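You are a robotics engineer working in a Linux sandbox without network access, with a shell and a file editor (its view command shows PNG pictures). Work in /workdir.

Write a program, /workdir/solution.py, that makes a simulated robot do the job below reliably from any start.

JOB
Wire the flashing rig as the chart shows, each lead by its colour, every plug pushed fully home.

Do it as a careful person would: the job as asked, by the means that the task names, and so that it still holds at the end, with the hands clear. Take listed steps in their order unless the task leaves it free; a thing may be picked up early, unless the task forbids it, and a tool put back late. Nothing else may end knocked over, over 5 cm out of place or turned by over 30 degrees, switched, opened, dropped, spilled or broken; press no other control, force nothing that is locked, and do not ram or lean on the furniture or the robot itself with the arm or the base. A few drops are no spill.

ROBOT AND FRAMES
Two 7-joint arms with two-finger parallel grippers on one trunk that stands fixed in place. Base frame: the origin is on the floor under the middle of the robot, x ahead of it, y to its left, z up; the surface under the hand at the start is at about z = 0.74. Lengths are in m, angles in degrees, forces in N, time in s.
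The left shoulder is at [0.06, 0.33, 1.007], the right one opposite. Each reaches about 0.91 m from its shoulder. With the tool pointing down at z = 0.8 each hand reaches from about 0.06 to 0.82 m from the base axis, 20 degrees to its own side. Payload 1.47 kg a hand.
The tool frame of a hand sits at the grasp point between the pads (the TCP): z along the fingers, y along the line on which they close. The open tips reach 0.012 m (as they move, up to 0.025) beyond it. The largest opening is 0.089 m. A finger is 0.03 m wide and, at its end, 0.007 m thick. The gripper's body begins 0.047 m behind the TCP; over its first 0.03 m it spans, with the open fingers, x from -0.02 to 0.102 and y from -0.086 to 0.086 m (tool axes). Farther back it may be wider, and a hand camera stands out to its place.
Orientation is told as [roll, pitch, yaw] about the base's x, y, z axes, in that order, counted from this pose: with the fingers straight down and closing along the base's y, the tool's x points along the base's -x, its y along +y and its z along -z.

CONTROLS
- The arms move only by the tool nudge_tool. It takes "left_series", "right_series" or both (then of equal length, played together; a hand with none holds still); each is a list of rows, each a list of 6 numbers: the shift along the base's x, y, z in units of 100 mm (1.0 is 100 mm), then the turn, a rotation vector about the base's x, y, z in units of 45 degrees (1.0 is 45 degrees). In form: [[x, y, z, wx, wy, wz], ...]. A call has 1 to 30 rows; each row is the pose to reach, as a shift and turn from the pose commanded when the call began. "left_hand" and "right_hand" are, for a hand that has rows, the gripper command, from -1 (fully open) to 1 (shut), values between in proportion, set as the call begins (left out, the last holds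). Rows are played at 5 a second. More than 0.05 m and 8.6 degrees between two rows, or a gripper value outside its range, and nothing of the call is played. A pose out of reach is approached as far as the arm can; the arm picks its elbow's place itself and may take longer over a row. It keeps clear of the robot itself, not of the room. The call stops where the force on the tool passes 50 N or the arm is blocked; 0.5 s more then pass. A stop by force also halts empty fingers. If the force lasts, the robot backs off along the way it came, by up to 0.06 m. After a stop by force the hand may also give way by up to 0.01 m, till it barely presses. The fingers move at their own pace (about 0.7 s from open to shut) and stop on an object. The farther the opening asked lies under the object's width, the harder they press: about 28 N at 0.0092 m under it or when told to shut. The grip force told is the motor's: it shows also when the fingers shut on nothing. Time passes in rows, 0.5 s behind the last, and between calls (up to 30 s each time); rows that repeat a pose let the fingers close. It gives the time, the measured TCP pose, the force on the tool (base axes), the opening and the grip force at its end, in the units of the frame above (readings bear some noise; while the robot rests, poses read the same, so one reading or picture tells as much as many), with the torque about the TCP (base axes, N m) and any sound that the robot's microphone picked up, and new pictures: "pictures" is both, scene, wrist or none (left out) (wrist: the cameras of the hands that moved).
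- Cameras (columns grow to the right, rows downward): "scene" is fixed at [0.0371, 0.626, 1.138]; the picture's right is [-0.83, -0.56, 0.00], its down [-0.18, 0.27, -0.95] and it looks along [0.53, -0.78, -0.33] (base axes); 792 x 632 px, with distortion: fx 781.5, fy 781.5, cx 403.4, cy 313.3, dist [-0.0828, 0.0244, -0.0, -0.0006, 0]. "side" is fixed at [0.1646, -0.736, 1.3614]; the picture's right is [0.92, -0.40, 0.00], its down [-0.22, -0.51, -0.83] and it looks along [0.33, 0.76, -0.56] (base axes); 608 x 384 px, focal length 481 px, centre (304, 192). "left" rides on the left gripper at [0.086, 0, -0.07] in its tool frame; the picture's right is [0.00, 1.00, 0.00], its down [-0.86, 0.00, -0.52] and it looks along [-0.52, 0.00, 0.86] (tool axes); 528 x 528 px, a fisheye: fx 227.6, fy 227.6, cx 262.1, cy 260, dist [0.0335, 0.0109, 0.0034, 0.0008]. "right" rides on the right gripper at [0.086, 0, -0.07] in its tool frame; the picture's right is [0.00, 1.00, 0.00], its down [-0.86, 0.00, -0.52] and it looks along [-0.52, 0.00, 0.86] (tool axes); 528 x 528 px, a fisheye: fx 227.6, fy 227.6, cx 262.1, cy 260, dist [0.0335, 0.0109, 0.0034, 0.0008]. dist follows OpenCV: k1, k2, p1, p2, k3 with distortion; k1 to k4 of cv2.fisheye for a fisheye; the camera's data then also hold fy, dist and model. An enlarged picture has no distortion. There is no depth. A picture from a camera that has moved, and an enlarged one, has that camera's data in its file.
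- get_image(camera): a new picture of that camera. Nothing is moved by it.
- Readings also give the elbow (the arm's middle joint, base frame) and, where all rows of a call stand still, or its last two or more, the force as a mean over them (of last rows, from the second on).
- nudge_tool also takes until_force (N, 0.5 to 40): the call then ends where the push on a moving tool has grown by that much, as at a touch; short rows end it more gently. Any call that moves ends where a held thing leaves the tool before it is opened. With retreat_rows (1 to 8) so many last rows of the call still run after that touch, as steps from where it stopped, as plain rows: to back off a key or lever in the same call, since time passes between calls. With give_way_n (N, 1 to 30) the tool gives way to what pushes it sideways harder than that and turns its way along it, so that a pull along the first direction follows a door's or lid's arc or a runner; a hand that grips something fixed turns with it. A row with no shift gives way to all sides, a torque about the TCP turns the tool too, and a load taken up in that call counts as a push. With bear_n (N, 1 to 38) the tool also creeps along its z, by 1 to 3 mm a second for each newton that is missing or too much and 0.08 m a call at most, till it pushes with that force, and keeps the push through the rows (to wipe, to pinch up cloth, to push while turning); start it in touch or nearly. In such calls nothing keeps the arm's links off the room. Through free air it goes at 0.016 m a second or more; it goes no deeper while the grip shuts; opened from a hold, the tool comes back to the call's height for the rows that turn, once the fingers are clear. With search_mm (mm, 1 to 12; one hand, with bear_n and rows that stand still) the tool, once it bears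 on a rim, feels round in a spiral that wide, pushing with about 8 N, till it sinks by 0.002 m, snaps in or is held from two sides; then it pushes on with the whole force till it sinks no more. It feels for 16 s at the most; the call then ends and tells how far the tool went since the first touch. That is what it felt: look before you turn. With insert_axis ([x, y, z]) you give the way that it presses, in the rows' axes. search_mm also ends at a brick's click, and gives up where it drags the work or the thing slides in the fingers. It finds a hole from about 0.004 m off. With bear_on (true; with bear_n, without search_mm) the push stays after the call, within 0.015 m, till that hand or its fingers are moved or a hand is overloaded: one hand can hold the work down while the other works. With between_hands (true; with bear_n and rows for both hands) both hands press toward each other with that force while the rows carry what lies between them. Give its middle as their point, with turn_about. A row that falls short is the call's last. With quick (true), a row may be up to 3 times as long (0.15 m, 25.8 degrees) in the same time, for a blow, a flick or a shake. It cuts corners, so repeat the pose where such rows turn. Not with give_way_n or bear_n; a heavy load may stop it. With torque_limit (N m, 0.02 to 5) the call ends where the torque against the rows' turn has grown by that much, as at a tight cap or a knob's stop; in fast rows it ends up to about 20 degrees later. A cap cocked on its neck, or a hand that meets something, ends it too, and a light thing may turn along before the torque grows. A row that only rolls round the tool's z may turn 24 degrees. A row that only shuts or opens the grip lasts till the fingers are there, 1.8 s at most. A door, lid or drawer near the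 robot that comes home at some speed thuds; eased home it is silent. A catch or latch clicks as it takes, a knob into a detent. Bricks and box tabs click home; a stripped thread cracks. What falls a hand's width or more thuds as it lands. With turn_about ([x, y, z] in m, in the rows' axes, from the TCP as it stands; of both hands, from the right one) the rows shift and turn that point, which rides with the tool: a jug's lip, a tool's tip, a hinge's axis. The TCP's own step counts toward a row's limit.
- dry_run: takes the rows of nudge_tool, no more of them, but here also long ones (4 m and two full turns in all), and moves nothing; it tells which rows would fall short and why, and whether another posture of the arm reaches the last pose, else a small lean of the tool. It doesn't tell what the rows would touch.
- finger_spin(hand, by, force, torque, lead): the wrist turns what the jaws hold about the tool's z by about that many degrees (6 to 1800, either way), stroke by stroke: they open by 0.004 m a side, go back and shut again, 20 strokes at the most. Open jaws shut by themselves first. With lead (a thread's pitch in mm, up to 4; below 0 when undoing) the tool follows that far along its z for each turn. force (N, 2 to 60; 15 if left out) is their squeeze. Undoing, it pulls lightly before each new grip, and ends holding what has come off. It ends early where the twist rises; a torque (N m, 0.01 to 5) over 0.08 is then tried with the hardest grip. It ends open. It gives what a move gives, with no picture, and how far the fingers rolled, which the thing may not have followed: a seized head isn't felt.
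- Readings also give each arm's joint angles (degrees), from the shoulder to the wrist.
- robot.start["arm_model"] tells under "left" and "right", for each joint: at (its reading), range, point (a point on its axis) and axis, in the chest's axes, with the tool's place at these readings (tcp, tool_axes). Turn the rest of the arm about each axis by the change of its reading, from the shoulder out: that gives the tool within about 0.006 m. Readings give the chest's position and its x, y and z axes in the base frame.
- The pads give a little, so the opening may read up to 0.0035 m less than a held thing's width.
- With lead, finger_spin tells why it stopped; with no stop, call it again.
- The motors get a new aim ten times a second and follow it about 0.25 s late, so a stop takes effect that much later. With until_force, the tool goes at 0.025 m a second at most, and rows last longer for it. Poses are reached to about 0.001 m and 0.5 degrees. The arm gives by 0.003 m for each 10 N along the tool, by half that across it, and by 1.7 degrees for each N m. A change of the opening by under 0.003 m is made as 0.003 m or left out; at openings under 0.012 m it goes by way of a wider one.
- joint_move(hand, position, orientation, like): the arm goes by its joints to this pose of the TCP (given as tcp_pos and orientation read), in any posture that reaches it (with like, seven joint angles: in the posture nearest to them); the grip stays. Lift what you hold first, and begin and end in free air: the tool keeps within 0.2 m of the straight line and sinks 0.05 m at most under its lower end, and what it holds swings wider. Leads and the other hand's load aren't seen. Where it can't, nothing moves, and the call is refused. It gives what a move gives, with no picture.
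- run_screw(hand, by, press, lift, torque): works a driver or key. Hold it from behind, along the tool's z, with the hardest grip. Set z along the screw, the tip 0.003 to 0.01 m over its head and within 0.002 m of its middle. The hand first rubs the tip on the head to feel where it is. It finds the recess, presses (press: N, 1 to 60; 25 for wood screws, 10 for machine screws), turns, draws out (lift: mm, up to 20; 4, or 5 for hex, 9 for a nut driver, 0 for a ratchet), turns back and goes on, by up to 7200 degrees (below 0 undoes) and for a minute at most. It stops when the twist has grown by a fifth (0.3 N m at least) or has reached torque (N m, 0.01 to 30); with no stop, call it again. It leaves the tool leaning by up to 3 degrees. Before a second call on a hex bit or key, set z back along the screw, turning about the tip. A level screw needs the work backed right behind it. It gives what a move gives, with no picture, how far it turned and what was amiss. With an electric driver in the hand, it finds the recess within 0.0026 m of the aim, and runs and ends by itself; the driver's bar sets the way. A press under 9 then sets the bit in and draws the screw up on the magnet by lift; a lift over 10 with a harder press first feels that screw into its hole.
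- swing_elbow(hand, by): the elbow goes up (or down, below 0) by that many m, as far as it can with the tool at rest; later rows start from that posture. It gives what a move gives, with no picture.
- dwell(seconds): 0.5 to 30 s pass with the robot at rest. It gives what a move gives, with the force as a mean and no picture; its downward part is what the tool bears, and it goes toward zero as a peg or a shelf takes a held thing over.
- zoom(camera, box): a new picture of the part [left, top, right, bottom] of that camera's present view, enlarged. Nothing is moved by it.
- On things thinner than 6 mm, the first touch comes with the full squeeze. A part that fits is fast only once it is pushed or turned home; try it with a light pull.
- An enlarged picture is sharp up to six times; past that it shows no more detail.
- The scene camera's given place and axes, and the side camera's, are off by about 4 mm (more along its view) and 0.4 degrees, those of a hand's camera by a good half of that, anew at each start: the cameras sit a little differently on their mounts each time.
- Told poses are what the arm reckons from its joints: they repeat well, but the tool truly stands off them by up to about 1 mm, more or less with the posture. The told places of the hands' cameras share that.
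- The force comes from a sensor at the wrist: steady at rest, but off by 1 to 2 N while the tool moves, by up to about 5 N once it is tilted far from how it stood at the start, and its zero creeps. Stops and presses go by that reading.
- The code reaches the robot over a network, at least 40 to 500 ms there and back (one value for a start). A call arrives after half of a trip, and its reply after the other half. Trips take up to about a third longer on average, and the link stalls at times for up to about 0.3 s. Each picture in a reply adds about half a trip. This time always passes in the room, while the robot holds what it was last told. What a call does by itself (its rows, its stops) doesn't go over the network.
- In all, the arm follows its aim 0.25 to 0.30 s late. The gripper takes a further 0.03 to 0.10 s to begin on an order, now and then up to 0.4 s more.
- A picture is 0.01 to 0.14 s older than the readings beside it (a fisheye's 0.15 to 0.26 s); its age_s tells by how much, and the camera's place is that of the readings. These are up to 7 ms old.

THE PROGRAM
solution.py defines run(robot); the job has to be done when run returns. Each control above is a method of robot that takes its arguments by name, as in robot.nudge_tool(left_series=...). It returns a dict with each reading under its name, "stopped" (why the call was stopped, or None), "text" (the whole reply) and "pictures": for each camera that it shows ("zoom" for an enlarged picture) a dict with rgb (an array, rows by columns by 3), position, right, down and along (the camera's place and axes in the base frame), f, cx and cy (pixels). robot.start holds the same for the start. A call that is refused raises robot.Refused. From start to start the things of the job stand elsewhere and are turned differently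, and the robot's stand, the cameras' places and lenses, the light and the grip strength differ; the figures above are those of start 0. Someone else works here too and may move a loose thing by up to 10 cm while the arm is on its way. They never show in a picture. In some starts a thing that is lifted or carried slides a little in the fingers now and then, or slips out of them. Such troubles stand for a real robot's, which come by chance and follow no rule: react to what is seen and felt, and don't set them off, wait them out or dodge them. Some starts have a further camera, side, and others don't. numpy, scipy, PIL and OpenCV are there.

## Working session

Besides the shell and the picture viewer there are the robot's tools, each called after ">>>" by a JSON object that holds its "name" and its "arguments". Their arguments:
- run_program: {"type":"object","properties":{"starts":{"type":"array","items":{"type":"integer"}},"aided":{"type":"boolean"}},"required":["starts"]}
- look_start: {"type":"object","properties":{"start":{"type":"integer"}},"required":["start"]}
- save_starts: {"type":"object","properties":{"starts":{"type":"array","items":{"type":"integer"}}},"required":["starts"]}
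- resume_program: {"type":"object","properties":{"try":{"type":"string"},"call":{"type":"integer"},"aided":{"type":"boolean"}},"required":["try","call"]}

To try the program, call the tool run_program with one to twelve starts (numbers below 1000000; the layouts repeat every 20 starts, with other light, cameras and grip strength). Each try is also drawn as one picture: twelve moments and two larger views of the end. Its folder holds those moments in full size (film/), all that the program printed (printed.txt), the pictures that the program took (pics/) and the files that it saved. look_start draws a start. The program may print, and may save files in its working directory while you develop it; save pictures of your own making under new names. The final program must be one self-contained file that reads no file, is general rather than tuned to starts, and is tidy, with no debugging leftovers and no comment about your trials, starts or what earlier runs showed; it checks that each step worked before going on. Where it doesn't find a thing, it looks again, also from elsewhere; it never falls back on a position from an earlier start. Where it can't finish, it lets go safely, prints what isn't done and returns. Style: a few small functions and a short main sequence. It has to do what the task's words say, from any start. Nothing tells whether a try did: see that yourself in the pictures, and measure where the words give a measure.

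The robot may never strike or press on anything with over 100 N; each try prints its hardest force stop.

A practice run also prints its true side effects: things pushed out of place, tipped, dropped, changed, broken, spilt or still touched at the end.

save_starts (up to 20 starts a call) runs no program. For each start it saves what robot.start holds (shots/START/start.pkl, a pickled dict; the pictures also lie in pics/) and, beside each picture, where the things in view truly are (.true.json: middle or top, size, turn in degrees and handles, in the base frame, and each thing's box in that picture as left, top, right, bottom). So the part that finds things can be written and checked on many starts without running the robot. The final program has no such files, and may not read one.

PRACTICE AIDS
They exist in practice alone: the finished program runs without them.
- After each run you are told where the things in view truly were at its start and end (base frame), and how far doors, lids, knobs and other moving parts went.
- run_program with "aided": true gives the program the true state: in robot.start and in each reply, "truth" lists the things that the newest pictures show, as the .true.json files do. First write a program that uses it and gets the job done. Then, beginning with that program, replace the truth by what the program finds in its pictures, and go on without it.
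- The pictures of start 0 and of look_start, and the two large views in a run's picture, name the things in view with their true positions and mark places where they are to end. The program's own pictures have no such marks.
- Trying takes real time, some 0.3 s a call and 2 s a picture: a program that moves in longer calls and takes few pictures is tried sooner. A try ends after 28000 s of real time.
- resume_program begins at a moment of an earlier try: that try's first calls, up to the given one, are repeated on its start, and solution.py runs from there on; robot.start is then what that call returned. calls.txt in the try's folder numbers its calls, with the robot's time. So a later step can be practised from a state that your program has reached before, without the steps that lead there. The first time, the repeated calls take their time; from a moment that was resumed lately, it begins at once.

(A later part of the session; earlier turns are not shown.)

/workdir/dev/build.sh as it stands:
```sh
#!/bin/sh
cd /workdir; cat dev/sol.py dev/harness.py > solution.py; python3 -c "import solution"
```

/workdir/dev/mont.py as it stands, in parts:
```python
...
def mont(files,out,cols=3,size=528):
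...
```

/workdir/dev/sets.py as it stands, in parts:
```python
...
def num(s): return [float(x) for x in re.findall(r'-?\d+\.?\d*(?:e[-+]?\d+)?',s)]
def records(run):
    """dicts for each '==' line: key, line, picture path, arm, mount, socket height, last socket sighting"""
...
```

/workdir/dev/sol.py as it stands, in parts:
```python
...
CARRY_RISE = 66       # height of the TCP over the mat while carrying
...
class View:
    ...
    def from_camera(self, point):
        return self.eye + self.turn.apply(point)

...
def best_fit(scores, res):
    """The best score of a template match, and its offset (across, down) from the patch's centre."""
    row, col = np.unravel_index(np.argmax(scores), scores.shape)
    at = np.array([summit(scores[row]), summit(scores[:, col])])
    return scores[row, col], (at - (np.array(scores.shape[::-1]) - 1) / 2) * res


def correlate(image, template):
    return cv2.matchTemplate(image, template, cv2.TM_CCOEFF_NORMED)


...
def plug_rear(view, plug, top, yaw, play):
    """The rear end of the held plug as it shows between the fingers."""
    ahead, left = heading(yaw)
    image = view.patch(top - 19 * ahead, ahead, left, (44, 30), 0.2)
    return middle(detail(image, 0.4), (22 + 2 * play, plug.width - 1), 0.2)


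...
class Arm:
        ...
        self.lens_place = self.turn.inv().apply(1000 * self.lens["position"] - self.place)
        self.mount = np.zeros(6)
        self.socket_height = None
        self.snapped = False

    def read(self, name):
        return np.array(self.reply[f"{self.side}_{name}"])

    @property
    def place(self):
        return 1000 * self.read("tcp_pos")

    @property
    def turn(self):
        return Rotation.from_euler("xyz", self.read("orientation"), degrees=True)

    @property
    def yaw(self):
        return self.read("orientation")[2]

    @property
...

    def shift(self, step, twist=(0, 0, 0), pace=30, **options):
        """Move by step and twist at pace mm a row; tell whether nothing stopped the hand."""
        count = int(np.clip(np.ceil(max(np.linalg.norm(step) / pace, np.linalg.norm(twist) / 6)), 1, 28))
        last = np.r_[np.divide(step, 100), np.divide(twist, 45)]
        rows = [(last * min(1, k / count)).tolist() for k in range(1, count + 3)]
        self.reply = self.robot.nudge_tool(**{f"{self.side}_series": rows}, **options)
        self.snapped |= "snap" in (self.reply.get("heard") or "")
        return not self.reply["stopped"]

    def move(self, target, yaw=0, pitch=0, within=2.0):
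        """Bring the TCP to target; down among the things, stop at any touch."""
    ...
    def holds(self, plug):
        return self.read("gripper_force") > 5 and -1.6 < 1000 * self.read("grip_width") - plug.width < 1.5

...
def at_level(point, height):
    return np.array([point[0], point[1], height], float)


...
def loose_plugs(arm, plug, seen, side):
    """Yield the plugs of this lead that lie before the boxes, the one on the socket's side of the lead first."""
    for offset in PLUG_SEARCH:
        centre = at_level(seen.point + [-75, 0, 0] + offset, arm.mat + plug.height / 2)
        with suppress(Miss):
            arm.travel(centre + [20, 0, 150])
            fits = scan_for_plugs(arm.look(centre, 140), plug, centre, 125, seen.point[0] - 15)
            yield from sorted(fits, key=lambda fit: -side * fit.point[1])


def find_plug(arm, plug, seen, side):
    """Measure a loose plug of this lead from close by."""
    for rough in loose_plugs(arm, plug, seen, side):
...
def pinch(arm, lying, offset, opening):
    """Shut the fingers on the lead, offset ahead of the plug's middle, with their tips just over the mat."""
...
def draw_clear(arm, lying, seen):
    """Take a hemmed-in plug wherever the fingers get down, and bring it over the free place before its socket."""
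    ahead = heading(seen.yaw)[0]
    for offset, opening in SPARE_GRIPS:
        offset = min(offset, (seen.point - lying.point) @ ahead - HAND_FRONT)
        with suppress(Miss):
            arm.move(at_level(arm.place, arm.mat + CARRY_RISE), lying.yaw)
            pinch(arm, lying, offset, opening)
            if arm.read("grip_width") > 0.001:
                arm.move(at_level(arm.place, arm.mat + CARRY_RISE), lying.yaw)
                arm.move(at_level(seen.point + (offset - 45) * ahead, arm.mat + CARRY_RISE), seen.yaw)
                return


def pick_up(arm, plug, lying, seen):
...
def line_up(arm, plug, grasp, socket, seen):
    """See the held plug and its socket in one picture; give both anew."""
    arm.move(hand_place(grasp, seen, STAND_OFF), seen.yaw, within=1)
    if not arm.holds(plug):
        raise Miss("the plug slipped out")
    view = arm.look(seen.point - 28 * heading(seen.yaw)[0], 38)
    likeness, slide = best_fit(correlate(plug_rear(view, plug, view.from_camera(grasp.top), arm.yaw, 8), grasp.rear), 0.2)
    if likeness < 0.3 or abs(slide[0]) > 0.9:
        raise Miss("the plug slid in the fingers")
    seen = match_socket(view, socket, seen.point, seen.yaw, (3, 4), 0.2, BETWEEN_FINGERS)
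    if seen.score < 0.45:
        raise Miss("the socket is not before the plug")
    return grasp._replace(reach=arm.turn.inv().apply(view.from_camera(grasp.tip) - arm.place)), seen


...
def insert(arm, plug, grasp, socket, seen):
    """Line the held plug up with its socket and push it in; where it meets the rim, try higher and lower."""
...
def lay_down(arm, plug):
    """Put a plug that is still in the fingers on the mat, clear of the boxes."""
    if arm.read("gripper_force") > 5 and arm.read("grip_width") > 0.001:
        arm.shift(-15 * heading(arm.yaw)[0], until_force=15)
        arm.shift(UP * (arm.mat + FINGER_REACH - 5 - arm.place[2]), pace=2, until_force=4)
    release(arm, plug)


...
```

```bash
cd /workdir; python3 - <<'E'
s=open('dev/sol.py').read()
def rep(a,b):
    global s
    assert s.count(a)==1,(s.count(a),a)
    s=s.replace(a,b)
rep('''        with suppress(Miss):
            arm.move(at_level(arm.place, arm.mat + CARRY_RISE), lying.yaw)
            pinch(arm, lying, offset, opening)
            if arm.read("grip_width") > 0.001:
                arm.move(at_level(arm.place, arm.mat + CARRY_RISE), lying.yaw)
                arm.move(at_level(seen.point + (offset - 45) * ahead, arm.mat + CARRY_RISE), seen.yaw)
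                return
''','''        arm.move(at_level(arm.place, arm.mat + CARRY_RISE), lying.yaw)
        with suppress(Miss):
            pinch(arm, lying, offset, opening)
        if arm.laden:
            arm.move(at_level(arm.place, arm.mat + CARRY_RISE), lying.yaw)
            arm.move(at_level(seen.point + (offset - 45) * ahead, arm.mat + CARRY_RISE), seen.yaw)
            return
''')
rep('''    def shift(self, step''','''    @property
    def laden(self):
        return self.read("gripper_force") > 5 and self.read("grip_width") > 0.001

    def shift(self, step''')
rep('''return self.read("gripper_force") > 5 and -1.6 <''','''return self.laden and -1.6 <''')
rep('''    if arm.read("gripper_force") > 5 and arm.read("grip_width") > 0.001:''','''    if arm.laden:''')
rep('''    likeness, slide = best_fit(correlate(plug_rear(view, plug, view.from_camera(grasp.top), arm.yaw, 8), grasp.rear), 0.2)
''','''    rear = plug_rear(view, plug, view.from_camera(grasp.top), arm.yaw, 8)
    likeness, slide = best_fit(correlate(rear, grasp.rear), 0.2)
''')
rep('''"""Put a plug that is still in the fingers on the mat, clear of the boxes."""''','''"""Put what is still in the fingers on the mat, clear of the boxes, and let go."""''')
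open('dev/sol.py','w').write(s)
E
sh dev/build.sh; cat > dev/chk.py <<'E'
import sys,re
for run in sys.argv[1:]:
    print(run, open(run+'/printed.txt').read().strip().split('\n')[-1])
E
```

```text
(no output)
```

>>> {"name": "run_program", "arguments": {"starts": [45,46,47,48,49,50,51,52,53,54,55,58]}}

```text
start 45: the program ran to its end; ended at 768 s after 453 calls; force stops 0; side effects: none; picture: runs/022_start45/film.png
truly, at the start (base frame, m): red lead middle [0.386, 0.222, 0.749]; red plug middle [0.482, 0.269, 0.752], turned -90.0 degrees; red plug middle [0.482, 0.177, 0.752], turned -90.0 degrees; black lead middle [0.387, 0.082, 0.749]; black plug middle [0.483, 0.129, 0.752], turned -90.0 degrees; black plug middle [0.484, 0.037, 0.752], turned -90.0 degrees; yellow lead middle [0.388, -0.058, 0.749]; yellow plug middle [0.483, -0.011, 0.752], turned -90.0 degrees; yellow plug middle [0.484, -0.103, 0.752], turned -90.0 degrees; white lead middle [0.389, -0.198, 0.749]; white plug middle [0.483, -0.151, 0.751], turned -90.0 degrees; white plug middle [0.483, -0.243, 0.751], turned -90.0 degrees; bench supply middle [0.594, 0.219, 0.785], turned -90.0 degrees; board jig middle [0.595, 0.051, 0.778], turned -90.0 degrees; brown work mat middle [0.484, 0.013, 0.747], turned -90.0 degrees; service box middle [0.597, -0.101, 0.774], turned -90.0 degrees
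truly, at the end (base frame, m): red lead middle [0.445, 0.141, 0.76]; red plug middle [0.535, 0.218, 0.772], turned -89.0 degrees; red plug middle [0.536, 0.064, 0.772], turned -90.0 degrees; black lead middle [0.44, 0.143, 0.759]; black plug middle [0.535, 0.178, 0.772], turned -90.0 degrees; black plug middle [0.536, 0.105, 0.772], turned -90.0 degrees; yellow lead middle [0.441, -0.038, 0.76]; yellow plug middle [0.536, 0.001, 0.772], turned -90.0 degrees; yellow plug middle [0.537, -0.078, 0.772], turned -89.0 degrees; white lead middle [0.443, -0.17, 0.76]; white plug middle [0.535, -0.125, 0.772], turned -90.0 degrees; white plug middle [0.535, -0.214, 0.772], turned -89.0 degrees; bench supply middle [0.597, 0.219, 0.785], turned -90.0 degrees; mini computer middle [0.6, -0.214, 0.774], turned -90.0 degrees; service box middle [0.6, -0.101, 0.774], turned -90.0 degrees
All eight plugs are home.

start 46: the program ran to its end; ended at 827 s after 447 calls; force stops 0; side effects: none; picture: runs/022_start46/film.png
truly, at the start (base frame, m): red lead middle [0.383, 0.235, 0.749]; red plug middle [0.48, 0.281, 0.752], turned -90.0 degrees; red plug middle [0.48, 0.189, 0.752], turned -90.0 degrees; black lead middle [0.384, 0.095, 0.749]; black plug middle [0.48, 0.141, 0.752], turned -90.0 degrees; black plug middle [0.48, 0.049, 0.752], turned -90.0 degrees; yellow lead middle [0.383, -0.045, 0.749]; yellow plug middle [0.479, 0.001, 0.752], turned -90.0 degrees; yellow plug middle [0.48, -0.091, 0.752], turned -90.0 degrees; white lead middle [0.384, -0.185, 0.749]; white plug middle [0.478, -0.139, 0.751], turned -90.0 degrees; white plug middle [0.478, -0.231, 0.751], turned -90.0 degrees; service box middle [0.592, -0.09, 0.774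], turned -90.0 degrees; mini computer middle [0.592, -0.203, 0.774], turned -90.0 degrees; brown work mat middle [0.48, 0.025, 0.747], turned -90.0 degrees; board jig middle [0.592, 0.062, 0.778], turned -90.0 degrees
truly, at the end (base frame, m): red lead middle [0.442, 0.153, 0.76]; red plug middle [0.533, 0.23, 0.772], turned -90.0 degrees; red plug middle [0.533, 0.075, 0.772], turned -90.0 degrees; black lead middle [0.437, 0.155, 0.759]; black plug middle [0.533, 0.19, 0.772], turned -90.0 degrees; black plug middle [0.533, 0.117, 0.772], turned -90.0 degrees; yellow lead middle [0.437, -0.026, 0.759]; yellow plug middle [0.532, 0.012, 0.772], turned -90.0 degrees; yellow plug middle [0.532, -0.066, 0.772], turned -90.0 degrees; white lead middle [0.437, -0.157, 0.76]; white plug middle [0.53, -0.113, 0.772], turned -90.0 degrees; white plug middle [0.53, -0.203, 0.772], turned -90.0 degrees; bench supply middle [0.595, 0.23, 0.785], turned -90.0 degrees; mini computer middle [0.595, -0.203, 0.774], turned -90.0 degrees; service box middle [0.595, -0.09, 0.774], turned -90.0 degrees
All eight plugs are home.

start 47: the program ran to its end; ended at 854 s after 454 calls; force stops 0; side effects: none; picture: runs/022_start47/film.png
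truly, at the start (base frame, m): red lead middle [0.289, 0.224, 0.749]; red plug middle [0.386, 0.27, 0.752], turned -90.0 degrees; red plug middle [0.386, 0.178, 0.752], turned -90.0 degrees; black lead middle [0.29, 0.084, 0.749]; black plug middle [0.386, 0.13, 0.752], turned -90.0 degrees; black plug middle [0.386, 0.038, 0.752], turned -90.0 degrees; yellow lead middle [0.29, -0.056, 0.749]; yellow plug middle [0.385, -0.01, 0.752], turned -90.0 degrees; yellow plug middle [0.386, -0.102, 0.752], turned -90.0 degrees; white lead middle [0.29, -0.196, 0.749]; white plug middle [0.384, -0.15, 0.751], turned -90.0 degrees; white plug middle [0.384, -0.242, 0.751], turned -90.0 degrees; service box middle [0.498, -0.1, 0.774], turned -90.0 degrees; mini computer middle [0.498, -0.213, 0.774], turned -90.0 degrees; board jig middle [0.498, 0.052, 0.778], turned -90.0 degrees; wiring chart middle [0.691, -0.029, 0.873], turned -93.0 degrees
truly, at the end (base frame, m): red lead middle [0.347, 0.142, 0.76]; red plug middle [0.438, 0.219, 0.772], turned -89.0 degrees; red plug middle [0.438, 0.065, 0.772], turned -90.0 degrees; black lead middle [0.343, 0.145, 0.759]; black plug middle [0.438, 0.179, 0.772], turned -90.0 degrees; black plug middle [0.438, 0.107, 0.772], turned -90.0 degrees; yellow lead middle [0.343, -0.036, 0.759]; yellow plug middle [0.438, 0.002, 0.772], turned -90.0 degrees; yellow plug middle [0.438, -0.077, 0.772], turned -90.0 degrees; white lead middle [0.344, -0.169, 0.76]; white plug middle [0.436, -0.124, 0.772], turned -90.0 degrees; white plug middle [0.436, -0.213, 0.772], turned -90.0 degrees; bench supply middle [0.5, 0.22, 0.785], turned -90.0 degrees; mini computer middle [0.501, -0.213, 0.774], turned -90.0 degrees; service box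 middle [0.501, -0.1, 0.774], turned -90.0 degrees; board jig middle [0.5, 0.052, 0.778], turned -90.0 degrees
All eight plugs are home.

start 48: the program ran to its end; ended at 828 s after 444 calls; force stops 0; side effects: none; picture: runs/022_start48/film.png
truly, at the start (base frame, m): red lead middle [0.437, 0.235, 0.749]; red plug middle [0.534, 0.281, 0.752], turned -90.0 degrees; red plug middle [0.534, 0.189, 0.752], turned -90.0 degrees; black lead middle [0.438, 0.095, 0.749]; black plug middle [0.534, 0.141, 0.752], turned -90.0 degrees; black plug middle [0.534, 0.049, 0.752], turned -90.0 degrees; yellow lead middle [0.438, -0.045, 0.749]; yellow plug middle [0.534, 0.001, 0.752], turned -90.0 degrees; yellow plug middle [0.534, -0.091, 0.752], turned -90.0 degrees; white lead middle [0.438, -0.185, 0.749]; white plug middle [0.532, -0.139, 0.751], turned -90.0 degrees; white plug middle [0.532, -0.231, 0.751], turned -90.0 degrees; bench supply middle [0.646, 0.23, 0.785], turned -90.0 degrees; brown work mat middle [0.534, 0.025, 0.747], turned -90.0 degrees; board jig middle [0.646, 0.062, 0.778], turned -90.0 degrees; service box middle [0.646, -0.09, 0.774], turned -90.0 degrees
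truly, at the end (base frame, m): red lead middle [0.495, 0.152, 0.76]; red plug middle [0.586, 0.229, 0.772], turned -89.0 degrees; red plug middle [0.586, 0.075, 0.772], turned -90.0 degrees; black lead middle [0.491, 0.155, 0.759]; black plug middle [0.586, 0.19, 0.772], turned -90.0 degrees; black plug middle [0.586, 0.117, 0.772], turned -90.0 degrees; yellow lead middle [0.49, -0.026, 0.76]; yellow plug middle [0.586, 0.012, 0.772], turned -90.0 degrees; yellow plug middle [0.586, -0.066, 0.772], turned -90.0 degrees; white lead middle [0.491, -0.158, 0.76]; white plug middle [0.584, -0.114, 0.772], turned -90.0 degrees; white plug middle [0.584, -0.203, 0.772], turned -90.0 degrees; bench supply middle [0.648, 0.23, 0.785], turned -90.0 degrees; mini computer middle [0.649, -0.203, 0.774], turned -90.0 degrees
All eight plugs are home.

start 49: the program ran to its end; ended at 918 s after 452 calls; force stops 0; side effects: none; picture: runs/022_start49/film.png
truly, at the start (base frame, m): red lead middle [0.283, 0.335, 0.749]; red plug middle [0.38, 0.381, 0.752], turned -90.0 degrees; red plug middle [0.38, 0.289, 0.752], turned -90.0 degrees; black lead middle [0.284, 0.195, 0.749]; black plug middle [0.38, 0.241, 0.752], turned -90.0 degrees; black plug middle [0.38, 0.149, 0.752], turned -90.0 degrees; yellow lead middle [0.283, 0.055, 0.749]; yellow plug middle [0.379, 0.101, 0.752], turned -90.0 degrees; yellow plug middle [0.379, 0.009, 0.752], turned -90.0 degrees; white lead middle [0.284, -0.085, 0.749]; white plug middle [0.378, -0.039, 0.751], turned -90.0 degrees; white plug middle [0.378, -0.131, 0.751], turned -90.0 degrees; bench supply middle [0.492, 0.33, 0.785], turned -90.0 degrees; service box middle [0.492, 0.01, 0.774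], turned -90.0 degrees; mini computer middle [0.492, -0.103, 0.774], turned -90.0 degrees; brown work mat middle [0.38, 0.125, 0.747], turned -90.0 degrees
truly, at the end (base frame, m): red lead middle [0.342, 0.253, 0.76]; red plug middle [0.432, 0.33, 0.772], turned -89.0 degrees; red plug middle [0.433, 0.176, 0.772], turned -90.0 degrees; black lead middle [0.337, 0.255, 0.759]; black plug middle [0.432, 0.29, 0.772], turned -90.0 degrees; black plug middle [0.433, 0.217, 0.772], turned -90.0 degrees; yellow lead middle [0.337, 0.074, 0.759]; yellow plug middle [0.432, 0.112, 0.772], turned -90.0 degrees; yellow plug middle [0.432, 0.034, 0.772], turned -90.0 degrees; white lead middle [0.338, -0.058, 0.759]; white plug middle [0.431, -0.014, 0.772], turned -90.0 degrees; white plug middle [0.43, -0.103, 0.772], turned -90.0 degrees; bench supply middle [0.494, 0.33, 0.785], turned -90.0 degrees; board jig middle [0.495, 0.162, 0.778], turned -90.0 degrees; brown work mat middle [0.383, 0.125, 0.747], turned -90.0 degrees; mini computer middle [0.495, -0.103, 0.774], turned -90.0 degrees
All eight plugs are home.

start 50: the program ran to its end; ended at 894 s after 458 calls; force stops 0; side effects: none; picture: runs/022_start50/film.png
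truly, at the start (base frame, m): red lead middle [0.283, 0.285, 0.749]; red plug middle [0.38, 0.331, 0.752], turned -90.0 degrees; red plug middle [0.38, 0.239, 0.752], turned -90.0 degrees; black lead middle [0.284, 0.145, 0.749]; black plug middle [0.38, 0.191, 0.752], turned -90.0 degrees; black plug middle [0.38, 0.099, 0.752], turned -90.0 degrees; yellow lead middle [0.283, 0.005, 0.749]; yellow plug middle [0.379, 0.051, 0.752], turned -90.0 degrees; yellow plug middle [0.379, -0.041, 0.752], turned -90.0 degrees; white lead middle [0.284, -0.135, 0.749]; white plug middle [0.378, -0.089, 0.751], turned -90.0 degrees; white plug middle [0.378, -0.181, 0.751], turned -90.0 degrees; bench supply middle [0.492, 0.28, 0.785], turned -90.0 degrees; service box middle [0.492, -0.04, 0.774], turned -90.0 degrees; mini computer middle [0.492, -0.153, 0.774], turned -90.0 degrees; board jig middle [0.492, 0.112, 0.778], turned -90.0 degrees
truly, at the end (base frame, m): red lead middle [0.342, 0.203, 0.76]; red plug middle [0.433, 0.28, 0.772], turned -90.0 degrees; red plug middle [0.433, 0.125, 0.772], turned -90.0 degrees; black lead middle [0.337, 0.205, 0.759]; black plug middle [0.433, 0.24, 0.772], turned -90.0 degrees; black plug middle [0.433, 0.167, 0.772], turned -90.0 degrees; yellow lead middle [0.337, 0.024, 0.759]; yellow plug middle [0.432, 0.062, 0.772], turned -91.0 degrees; yellow plug middle [0.432, -0.016, 0.772], turned -89.0 degrees; white lead middle [0.338, -0.108, 0.76]; white plug middle [0.43, -0.064, 0.772], turned -90.0 degrees; white plug middle [0.43, -0.153, 0.772], turned -90.0 degrees; bench supply middle [0.495, 0.28, 0.785], turned -90.0 degrees; mini computer middle [0.495, -0.153, 0.774], turned -90.0 degrees; board jig middle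 [0.495, 0.112, 0.778], turned -90.0 degrees; brown work mat middle [0.382, 0.075, 0.747], turned -90.0 degrees
All eight plugs are home.

start 51: the program ran to its end; ended at 749 s after 462 calls; force stops 0; side effects: none; picture: runs/022_start51/film.png
truly, at the start (base frame, m): red lead middle [0.385, 0.287, 0.749]; red plug middle [0.482, 0.332, 0.752], turned -90.0 degrees; red plug middle [0.482, 0.24, 0.752], turned -90.0 degrees; black lead middle [0.385, 0.146, 0.749]; black plug middle [0.482, 0.192, 0.752], turned -90.0 degrees; black plug middle [0.481, 0.1, 0.752], turned -90.0 degrees; yellow lead middle [0.385, 0.007, 0.749]; yellow plug middle [0.481, 0.052, 0.752], turned -90.0 degrees; yellow plug middle [0.481, -0.04, 0.752], turned -90.0 degrees; white lead middle [0.385, -0.134, 0.749]; white plug middle [0.479, -0.088, 0.751], turned -90.0 degrees; white plug middle [0.479, -0.18, 0.751], turned -90.0 degrees; mini computer middle [0.593, -0.152, 0.774], turned -90.0 degrees; service box middle [0.593, -0.039, 0.774], turned -90.0 degrees; bench supply middle [0.594, 0.281, 0.785], turned -90.0 degrees; brown work mat middle [0.481, 0.076, 0.747], turned -90.0 degrees
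truly, at the end (base frame, m): red lead middle [0.443, 0.204, 0.76]; red plug middle [0.534, 0.281, 0.772], turned -90.0 degrees; red plug middle [0.534, 0.126, 0.772], turned -90.0 degrees; black lead middle [0.439, 0.207, 0.759]; black plug middle [0.534, 0.241, 0.772], turned -90.0 degrees; black plug middle [0.534, 0.168, 0.772], turned -90.0 degrees; yellow lead middle [0.438, 0.026, 0.76]; yellow plug middle [0.534, 0.063, 0.772], turned -90.0 degrees; yellow plug middle [0.534, -0.015, 0.772], turned -90.0 degrees; white lead middle [0.439, -0.106, 0.76]; white plug middle [0.532, -0.062, 0.772], turned -90.0 degrees; white plug middle [0.531, -0.152, 0.772], turned -90.0 degrees; bench supply middle [0.596, 0.281, 0.785], turned -90.0 degrees; mini computer middle [0.596, -0.152, 0.774], turned -90.0 degrees; board jig middle [0.596, 0.113, 0.778], turned -90.0 degrees; brown work mat middle [0.484, 0.076, 0.747], turned -90.0 degrees
All eight plugs are home.

start 52: the program ran to its end; ended at 703 s after 456 calls; force stops 0; side effects: none; picture: runs/022_start52/film.png
truly, at the start (base frame, m): red lead middle [0.283, 0.235, 0.749]; red plug middle [0.38, 0.281, 0.752], turned -90.0 degrees; red plug middle [0.38, 0.189, 0.752], turned -90.0 degrees; black lead middle [0.284, 0.095, 0.749]; black plug middle [0.38, 0.141, 0.752], turned -90.0 degrees; black plug middle [0.38, 0.049, 0.752], turned -90.0 degrees; yellow lead middle [0.283, -0.045, 0.749]; yellow plug middle [0.379, 0.001, 0.752], turned -90.0 degrees; yellow plug middle [0.38, -0.091, 0.752], turned -90.0 degrees; white lead middle [0.284, -0.185, 0.749]; white plug middle [0.378, -0.139, 0.751], turned -90.0 degrees; white plug middle [0.378, -0.231, 0.751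], turned -90.0 degrees; service box middle [0.492, -0.09, 0.774], turned -90.0 degrees; mini computer middle [0.492, -0.203, 0.774], turned -90.0 degrees; bench supply middle [0.492, 0.23, 0.785], turned -90.0 degrees; board jig middle [0.492, 0.062, 0.778], turned -90.0 degrees
truly, at the end (base frame, m): red lead middle [0.341, 0.153, 0.76]; red plug middle [0.432, 0.23, 0.772], turned -90.0 degrees; red plug middle [0.432, 0.075, 0.772], turned -90.0 degrees; black lead middle [0.336, 0.155, 0.759]; black plug middle [0.432, 0.19, 0.772], turned -90.0 degrees; black plug middle [0.432, 0.117, 0.772], turned -90.0 degrees; yellow lead middle [0.336, -0.026, 0.76]; yellow plug middle [0.432, 0.012, 0.772], turned -91.0 degrees; yellow plug middle [0.432, -0.066, 0.772], turned -90.0 degrees; white lead middle [0.337, -0.158, 0.76]; white plug middle [0.43, -0.114, 0.772], turned -90.0 degrees; white plug middle [0.43, -0.203, 0.772], turned -90.0 degrees; bench supply middle [0.494, 0.23, 0.785], turned -90.0 degrees; mini computer middle [0.494, -0.203, 0.774], turned -90.0 degrees; service box middle [0.494, -0.09, 0.774], turned -90.0 degrees; board jig middle [0.494, 0.062, 0.778], turned -90.0 degrees
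All eight plugs are home.

start 53: the program ran to its end; ended at 852 s after 448 calls; force stops 0; side effects: none; picture: runs/022_start53/film.png
truly, at the start (base frame, m): red lead middle [0.283, 0.335, 0.749]; red plug middle [0.38, 0.381, 0.752], turned -90.0 degrees; red plug middle [0.38, 0.289, 0.752], turned -90.0 degrees; black lead middle [0.284, 0.195, 0.749]; black plug middle [0.38, 0.241, 0.752], turned -90.0 degrees; black plug middle [0.38, 0.149, 0.752], turned -90.0 degrees; yellow lead middle [0.283, 0.055, 0.749]; yellow plug middle [0.379, 0.101, 0.752], turned -90.0 degrees; yellow plug middle [0.379, 0.009, 0.752], turned -90.0 degrees; white lead middle [0.284, -0.085, 0.749]; white plug middle [0.378, -0.039, 0.751], turned -90.0 degrees; white plug middle [0.378, -0.131, 0.751], turned -90.0 degrees; service box middle [0.492, 0.01, 0.774], turned -90.0 degrees; board jig middle [0.492, 0.162, 0.778], turned -90.0 degrees; mini computer middle [0.492, -0.103, 0.774], turned -90.0 degrees; wiring chart middle [0.683, 0.07, 0.873], turned -91.0 degrees
truly, at the end (base frame, m): red lead middle [0.342, 0.253, 0.76]; red plug middle [0.432, 0.33, 0.772], turned -90.0 degrees; red plug middle [0.433, 0.175, 0.772], turned -90.0 degrees; black lead middle [0.337, 0.255, 0.759]; black plug middle [0.432, 0.29, 0.772], turned -90.0 degrees; black plug middle [0.433, 0.217, 0.772], turned -90.0 degrees; yellow lead middle [0.337, 0.075, 0.759]; yellow plug middle [0.432, 0.112, 0.772], turned -91.0 degrees; yellow plug middle [0.432, 0.034, 0.772], turned -90.0 degrees; white lead middle [0.337, -0.058, 0.76]; white plug middle [0.43, -0.014, 0.772], turned -90.0 degrees; white plug middle [0.43, -0.103, 0.772], turned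 -90.0 degrees; bench supply middle [0.494, 0.33, 0.785], turned -90.0 degrees; board jig middle [0.495, 0.162, 0.778], turned -90.0 degrees; brown work mat middle [0.382, 0.125, 0.747], turned -90.0 degrees; mini computer middle [0.495, -0.103, 0.774], turned -90.0 degrees
All eight plugs are home.

start 54: the program ran to its end; ended at 846 s after 469 calls; force stops 0; side effects: none; picture: runs/022_start54/film.png
truly, at the start (base frame, m): red lead middle [0.283, 0.135, 0.749]; red plug middle [0.38, 0.181, 0.752], turned -90.0 degrees; red plug middle [0.38, 0.089, 0.752], turned -90.0 degrees; black lead middle [0.284, -0.005, 0.749]; black plug middle [0.38, 0.041, 0.752], turned -90.0 degrees; black plug middle [0.38, -0.051, 0.752], turned -90.0 degrees; yellow lead middle [0.284, -0.145, 0.749]; yellow plug middle [0.38, -0.099, 0.752], turned -90.0 degrees; yellow plug middle [0.38, -0.191, 0.752], turned -90.0 degrees; white lead middle [0.284, -0.285, 0.749]; white plug middle [0.378, -0.239, 0.751], turned -90.0 degrees; white plug middle [0.378, -0.331, 0.751], turned -90.0 degrees; mini computer middle [0.492, -0.303, 0.774], turned -90.0 degrees; service box middle [0.492, -0.19, 0.774], turned -90.0 degrees; bench supply middle [0.492, 0.13, 0.785], turned -90.0 degrees; brown work mat middle [0.38, -0.075, 0.747], turned -90.0 degrees
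truly, at the end (base frame, m): red lead middle [0.342, 0.053, 0.76]; red plug middle [0.433, 0.13, 0.772], turned -90.0 degrees; red plug middle [0.433, -0.025, 0.772], turned -90.0 degrees; black lead middle [0.338, 0.056, 0.759]; black plug middle [0.433, 0.09, 0.772], turned -90.0 degrees; black plug middle [0.433, 0.017, 0.772], turned -90.0 degrees; yellow lead middle [0.337, -0.126, 0.759]; yellow plug middle [0.433, -0.088, 0.772], turned -90.0 degrees; yellow plug middle [0.433, -0.166, 0.772], turned -90.0 degrees; white lead middle [0.338, -0.258, 0.76]; white plug middle [0.431, -0.214, 0.772], turned -90.0 degrees; white plug middle [0.431, -0.302, 0.772], turned -90.0 degrees; mini computer middle [0.495, -0.303, 0.774], turned -90.0 degrees; service box middle [0.495, -0.19, 0.774], turned -90.0 degrees; bench supply middle [0.495, 0.13, 0.785], turned -90.0 degrees; brown work mat middle [0.383, -0.075, 0.747], turned -90.0 degrees
All eight plugs are home.

start 55: the program ran to its end; ended at 716 s after 455 calls; force stops 0; side effects: none; picture: runs/022_start55/film.png
truly, at the start (base frame, m): red lead middle [0.337, 0.175, 0.749]; red plug middle [0.434, 0.22, 0.752], turned -91.0 degrees; red plug middle [0.433, 0.128, 0.752], turned -91.0 degrees; black lead middle [0.336, 0.035, 0.749]; black plug middle [0.432, 0.08, 0.752], turned -91.0 degrees; black plug middle [0.431, -0.012, 0.752], turned -91.0 degrees; yellow lead middle [0.334, -0.105, 0.749]; yellow plug middle [0.43, -0.06, 0.752], turned -91.0 degrees; yellow plug middle [0.429, -0.152, 0.752], turned -91.0 degrees; white lead middle [0.332, -0.245, 0.749]; white plug middle [0.426, -0.2, 0.751], turned -91.0 degrees; white plug middle [0.425, -0.292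, 0.751], turned -91.0 degrees; bench supply middle [0.546, 0.167, 0.785], turned -91.0 degrees; board jig middle [0.543, -0.001, 0.778], turned -91.0 degrees; brown work mat middle [0.431, -0.036, 0.747], turned -91.0 degrees; mini computer middle [0.54, -0.266, 0.774], turned -91.0 degrees
truly, at the end (base frame, m): red lead middle [0.394, 0.092, 0.76]; red plug middle [0.486, 0.168, 0.772], turned -90.0 degrees; red plug middle [0.484, 0.013, 0.772], turned -91.0 degrees; black lead middle [0.39, 0.095, 0.759]; black plug middle [0.486, 0.128, 0.772], turned -91.0 degrees; black plug middle [0.485, 0.055, 0.772], turned -91.0 degrees; yellow lead middle [0.387, -0.086, 0.759]; yellow plug middle [0.482, -0.049, 0.772], turned -91.0 degrees; yellow plug middle [0.482, -0.128, 0.772], turned -90.0 degrees; white lead middle [0.386, -0.218, 0.759]; white plug middle [0.479, -0.176, 0.772], turned -91.0 degrees; white plug middle [0.478, -0.265, 0.772], turned -91.0 degrees; mini computer middle [0.542, -0.266, 0.774], turned -91.0 degrees; bench supply middle [0.548, 0.167, 0.785], turned -91.0 degrees; service box middle [0.544, -0.153, 0.774], turned -91.0 degrees; brown work mat middle [0.433, -0.036, 0.747], turned -91.0 degrees
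All eight plugs are home.

start 58: the program ran to its end; ended at 793 s after 458 calls; force stops 0; side effects: none; picture: runs/022_start58/film.png
truly, at the start (base frame, m): red lead middle [0.283, 0.285, 0.749]; red plug middle [0.38, 0.331, 0.752], turned -90.0 degrees; red plug middle [0.38, 0.239, 0.752], turned -90.0 degrees; black lead middle [0.284, 0.145, 0.749]; black plug middle [0.38, 0.191, 0.752], turned -90.0 degrees; black plug middle [0.38, 0.099, 0.752], turned -90.0 degrees; yellow lead middle [0.283, 0.005, 0.749]; yellow plug middle [0.379, 0.051, 0.752], turned -90.0 degrees; yellow plug middle [0.379, -0.041, 0.752], turned -90.0 degrees; white lead middle [0.284, -0.135, 0.749]; white plug middle [0.378, -0.089, 0.751], turned -90.0 degrees; white plug middle [0.378, -0.181, 0.751], turned -90.0 degrees; service box middle [0.492, -0.04, 0.774], turned -90.0 degrees; mini computer middle [0.492, -0.153, 0.774], turned -90.0 degrees; board jig middle [0.492, 0.112, 0.778], turned -90.0 degrees; bench supply middle [0.492, 0.28, 0.785], turned -90.0 degrees
truly, at the end (base frame, m): red lead middle [0.342, 0.203, 0.76]; red plug middle [0.432, 0.28, 0.772], turned -89.0 degrees; red plug middle [0.433, 0.125, 0.772], turned -90.0 degrees; black lead middle [0.337, 0.205, 0.759]; black plug middle [0.432, 0.24, 0.772], turned -90.0 degrees; black plug middle [0.433, 0.167, 0.772], turned -90.0 degrees; yellow lead middle [0.337, 0.025, 0.76]; yellow plug middle [0.432, 0.062, 0.772], turned -91.0 degrees; yellow plug middle [0.432, -0.016, 0.772], turned -90.0 degrees; white lead middle [0.338, -0.108, 0.76]; white plug middle [0.43, -0.064, 0.772], turned -90.0 degrees; white plug middle [0.43, -0.153, 0.772], turned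 -90.0 degrees; bench supply middle [0.495, 0.28, 0.785], turned -90.0 degrees; mini computer middle [0.495, -0.153, 0.774], turned -90.0 degrees; board jig middle [0.495, 0.112, 0.778], turned -90.0 degrees; brown work mat middle [0.382, 0.075, 0.747], turned -90.0 degrees
All eight plugs are home.
```

```bash
cd /workdir; python3 dev/summ.py runs/022_* | cut -c1-200; python3 - <<'E'
import re,glob,numpy as np
# peak thrust before the snap, per plug kind; least score of true hits in the scan
from collections import defaultdict
P=defaultdict(list); sc=defaultdict(list)
for f in sorted(glob.glob('/workdir/runs/02[12]_*/log.txt')):
    on=None
    for l in open(f):
        if l.startswith('>> push '): on=l.split()[2]; pk=0; done=False
        elif l.startswith('== push '): P[on].append(pk); on=None
        elif on and 'nudge' in l and not done:
            pk=max(pk,-float(re.search(r'F \[(\S+),',l)[1])); done='snap' in l
        if l.startswith('== scan_for_plugs'):
            v=[float(x) for x in re.findall(r'S\(([\d.]+)',l)]; sc[l.split()[2]].append(v)
for k,v in P.items(): print(k,len(v),np.percentile(v,[0,50,90,100]))
for k,v in sc.items(): print(k,'n hits',np.bincount([len(x) for x in v]),'min',min(min(x) for x in v if x),'min best',min(max(x) for x in v if x))
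E
```

```text
022_start45 surv 0.80 lab 0.77 empty 0.91 0.56 full 0.90 0.63 gap -6.01 -0.53 close 0.93 like 0.76 slide 0.11 lineup 0.79 H [771.89, 770.72] pushes 8 q7 157.0
022_start46 surv 0.86 lab 0.85 empty 0.91 0.51 full 0.91 0.64 gap -6.00 -0.29 close 0.94 like 0.77 slide 0.13 lineup 0.82 H [772.91, 772.31] pushes 8 q7 157.9
022_start47 surv 0.78 lab 0.86 empty 0.90 0.37 full 0.90 0.63 gap -4.73 -0.32 close 0.94 like 0.61 slide 0.13 lineup 0.74 H [771.91, 771.05] pushes 8 q7 154.0
022_start48 surv 0.80 lab 0.86 empty 0.92 0.33 full 0.94 0.63 gap -2.20 -0.34 close 0.94 like 0.59 slide 0.13 lineup 0.82 H [771.8, 770.83] pushes 8 q7 159.8
022_start49 surv 0.80 lab 0.80 empty 0.90 0.34 full 0.95 0.63 gap -1.69 -0.24 close 0.94 like 0.78 slide 0.12 lineup 0.81 H [771.58, 770.95] pushes 8 q7 162.0
022_start50 surv 0.87 lab 0.87 empty 0.87 0.50 full 0.92 0.61 gap -2.95 0.02 close 0.59 like 0.66 slide 0.61 lineup 0.81 H [772.09, 770.46] pushes 8 q7 156.7
022_start51 surv 0.85 lab 0.87 empty 0.91 0.77 full 0.91 0.63 gap -4.94 -0.27 close 0.93 like 0.57 slide 0.67 lineup 0.79 H [772.1, 770.93] pushes 8 q7 162.1
022_start52 surv 0.85 lab 0.67 empty 0.88 0.36 full 0.94 0.61 gap -1.48 -0.26 close 0.94 like 0.76 slide 0.18 lineup 0.81 H [772.01, 770.34] pushes 8 q7 153.7
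022_start53 surv 0.74 lab 0.62 empty 0.89 0.74 full 0.91 0.62 gap -6.00 -0.24 close 0.93 like 0.64 slide 0.21 lineup 0.80 H [771.75, 770.96] pushes 8 q7 162.5
022_start54 surv 0.82 lab 0.88 empty 0.91 0.40 full 0.90 0.62 gap -5.01 -0.55 close 0.93 like 0.48 slide 0.84 lineup 0.76 H [771.38, 773.01] pushes 8 q7 153.9
022_start55 surv 0.76 lab 0.87 empty 0.88 0.37 full 0.90 0.62 gap -5.08 0.19 close 0.66 like 0.48 slide 0.22 lineup 0.74 H [771.61, 770.67] pushes 8 q7 154.1
022_start58 surv 0.83 lab 0.88 empty 0.89 0.54 full 0.91 0.62 gap -6.00 -0.31 close 0.88 like 0.74 slide 0.25 lineup 0.82 H [772.07, 771.2] pushes 8 q7 154.9
red 40 [ 6.9  15.35 20.66 23.3 ]
black 40 [ 7.1  15.75 21.35 29.5 ]
yellow 40 [ 7.4  12.6  17.56 19.2 ]
white 41 [ 8.2 13.5 16.7 40.9]
red n hits [ 0 21 22] min 0.79 min best 0.93
black n hits [ 0 25 16] min 0.74 min best 0.83
yellow n hits [ 6 21 20] min 0.78 min best 0.78
white n hits [ 0 20 20] min 0.74 min best 0.92
```

```bash
cd /workdir; cat > tmp/m1.py <<'E'
import sys,glob; sys.path.insert(0,'dev')
from sets import *; from mont import mont
fs=[]
for run in sorted(glob.glob('runs/02[12]_*')):
    for r in records(run):
        v=num(r['line'].split('S(',1)[1]) if 'S(' in r['line'] else []
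        bad=(r['key']=='measure_socket' and v[0]<0.76) or (r['key']=='close' and v[0]<0.8) or (r['key']=='scan_for_plugs' and (not v or max(v[::5])<0.85)) or (r['key']=='slide' and num(r['line'])[0]<0.5)
        if bad: print(r['path'][9:],r['conn'],r['line'][:130]); fs.append(r['path']+'.png')
mont(fs[:20],'tmp/a.png',5,320)
E
python3 tmp/m1.py
```

```text
start50/pics/252_zoom ['yellow', 'BOARD JIG DATA'] == scan_for_plugs yellow []
start50/pics/254_zoom ['yellow', 'BOARD JIG DATA'] == scan_for_plugs yellow []
start50/pics/259_zoom ['yellow', 'BOARD JIG DATA'] == close yellow S(0.79,[379.9  53.3 752.6],-0.5) off [ 0.76 -0.49  0.  ]
start50/pics/324_zoom ['yellow', 'SERVICE BOX JIG'] == scan_for_plugs yellow []
start50/pics/326_zoom ['yellow', 'SERVICE BOX JIG'] == scan_for_plugs yellow []
start50/pics/331_zoom ['yellow', 'SERVICE BOX JIG'] == close yellow S(0.59,[379.4 -41.2 751. ],-2.9) off [ 0.59 -0.18  0.  ]
start50/pics/335_zoom ['yellow', 'SERVICE BOX JIG'] == scan_for_plugs yellow [S(0.78,[376.4 -40.3 751. ],-1.0)]
start50/pics/338_zoom ['yellow', 'SERVICE BOX JIG'] == close yellow S(0.62,[379.7 -40.8 751. ],-2.8) off [ 3.22 -0.47  0.  ]
start52/pics/028_zoom ['red', 'DC SUPPLY PLUS'] == measure_socket DC SUPPLY PLUS [S(0.71,[454.2 232.4 772. ],0.0), S(0.76,[452.4 232.3 772. ],0.0)]
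start52/pics/033_zoom ['red', 'DC SUPPLY PLUS'] == measure_socket DC SUPPLY PLUS [S(0.71,[449.5 232.4 772. ],0.0), S(0.76,[448.  232.4 772. ],0.0)]
start52/pics/035_zoom ['red', 'DC SUPPLY PLUS'] == measure_socket DC SUPPLY PLUS [S(0.74,[448.  233.6 772. ],0.1), S(0.78,[446.9 233.3 772. ],0.1)]
start52/pics/038_zoom ['red', 'DC SUPPLY PLUS'] == measure_socket DC SUPPLY PLUS [S(0.72,[451.  229.8 772. ],0.1), S(0.77,[449.8 230.  772. ],0.1)]
start52/pics/040_zoom ['red', 'DC SUPPLY PLUS'] == measure_socket DC SUPPLY PLUS [S(0.67,[450.5 232.1 772. ],0.1), S(0.73,[448.9 232.1 772. ],0.1)]
start53/pics/344_zoom ['white', 'SERVICE BOX HOST'] == measure_socket SERVICE BOX HOST [S(0.73,[445.4 -14.6 772. ],-0.0), S(0.79,[444.4 -15.  772. ],-0.0)]
start53/pics/346_zoom ['white', 'SERVICE BOX HOST'] == measure_socket SERVICE BOX HOST [S(0.65,[451.5 -14.  772. ],0.0), S(0.70,[449.4 -14.2 772. ],0.0)]
start53/pics/348_zoom ['white', 'SERVICE BOX HOST'] == measure_socket SERVICE BOX HOST [S(0.68,[447.7 -14.4 772. ],0.0), S(0.74,[446.6 -14.9 772. ],0.0)]
start53/pics/350_zoom ['white', 'SERVICE BOX HOST'] == measure_socket SERVICE BOX HOST [S(0.71,[445.7 -14.  772. ],-0.1), S(0.75,[444.2 -14.5 772. ],-0.1)]
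start53/pics/353_zoom ['white', 'SERVICE BOX HOST'] == measure_socket SERVICE BOX HOST [S(0.65,[448.4 -14.1 772. ],0.0), S(0.70,[446.9 -14.6 772. ],0.0)]
start53/pics/355_zoom ['white', 'SERVICE BOX HOST'] == measure_socket SERVICE BOX HOST [S(0.66,[447.4 -14.3 772. ],0.0), S(0.69,[445.9 -14.2 772. ],0.0)]
start53/pics/357_zoom ['white', 'SERVICE BOX HOST'] == measure_socket SERVICE BOX HOST [S(0.62,[448.5 -14.  772. ],0.0), S(0.68,[446.6 -14.2 772. ],0.0)]
start54/pics/069_zoom ['red', 'DC SUPPLY PLUS'] == slide 0.48 0.0
start55/pics/219_zoom ['black', 'BOARD JIG MINUS'] == slide 0.48 -0.09
start55/pics/317_zoom ['yellow', 'SERVICE BOX JIG'] == scan_for_plugs yellow []
start55/pics/319_zoom ['yellow', 'SERVICE BOX JIG'] == scan_for_plugs yellow []
start55/pics/325_zoom ['yellow', 'SERVICE BOX JIG'] == close yellow S(0.66,[ 427.8 -152.1  751.2],-2.7) off [ 0.94 -0.15  0.  ]
start58/pics/158_zoom ['black', 'DC SUPPLY MINUS'] == scan_for_plugs black [S(0.83,[378.8 190.5 752.1],-2.6)]
```

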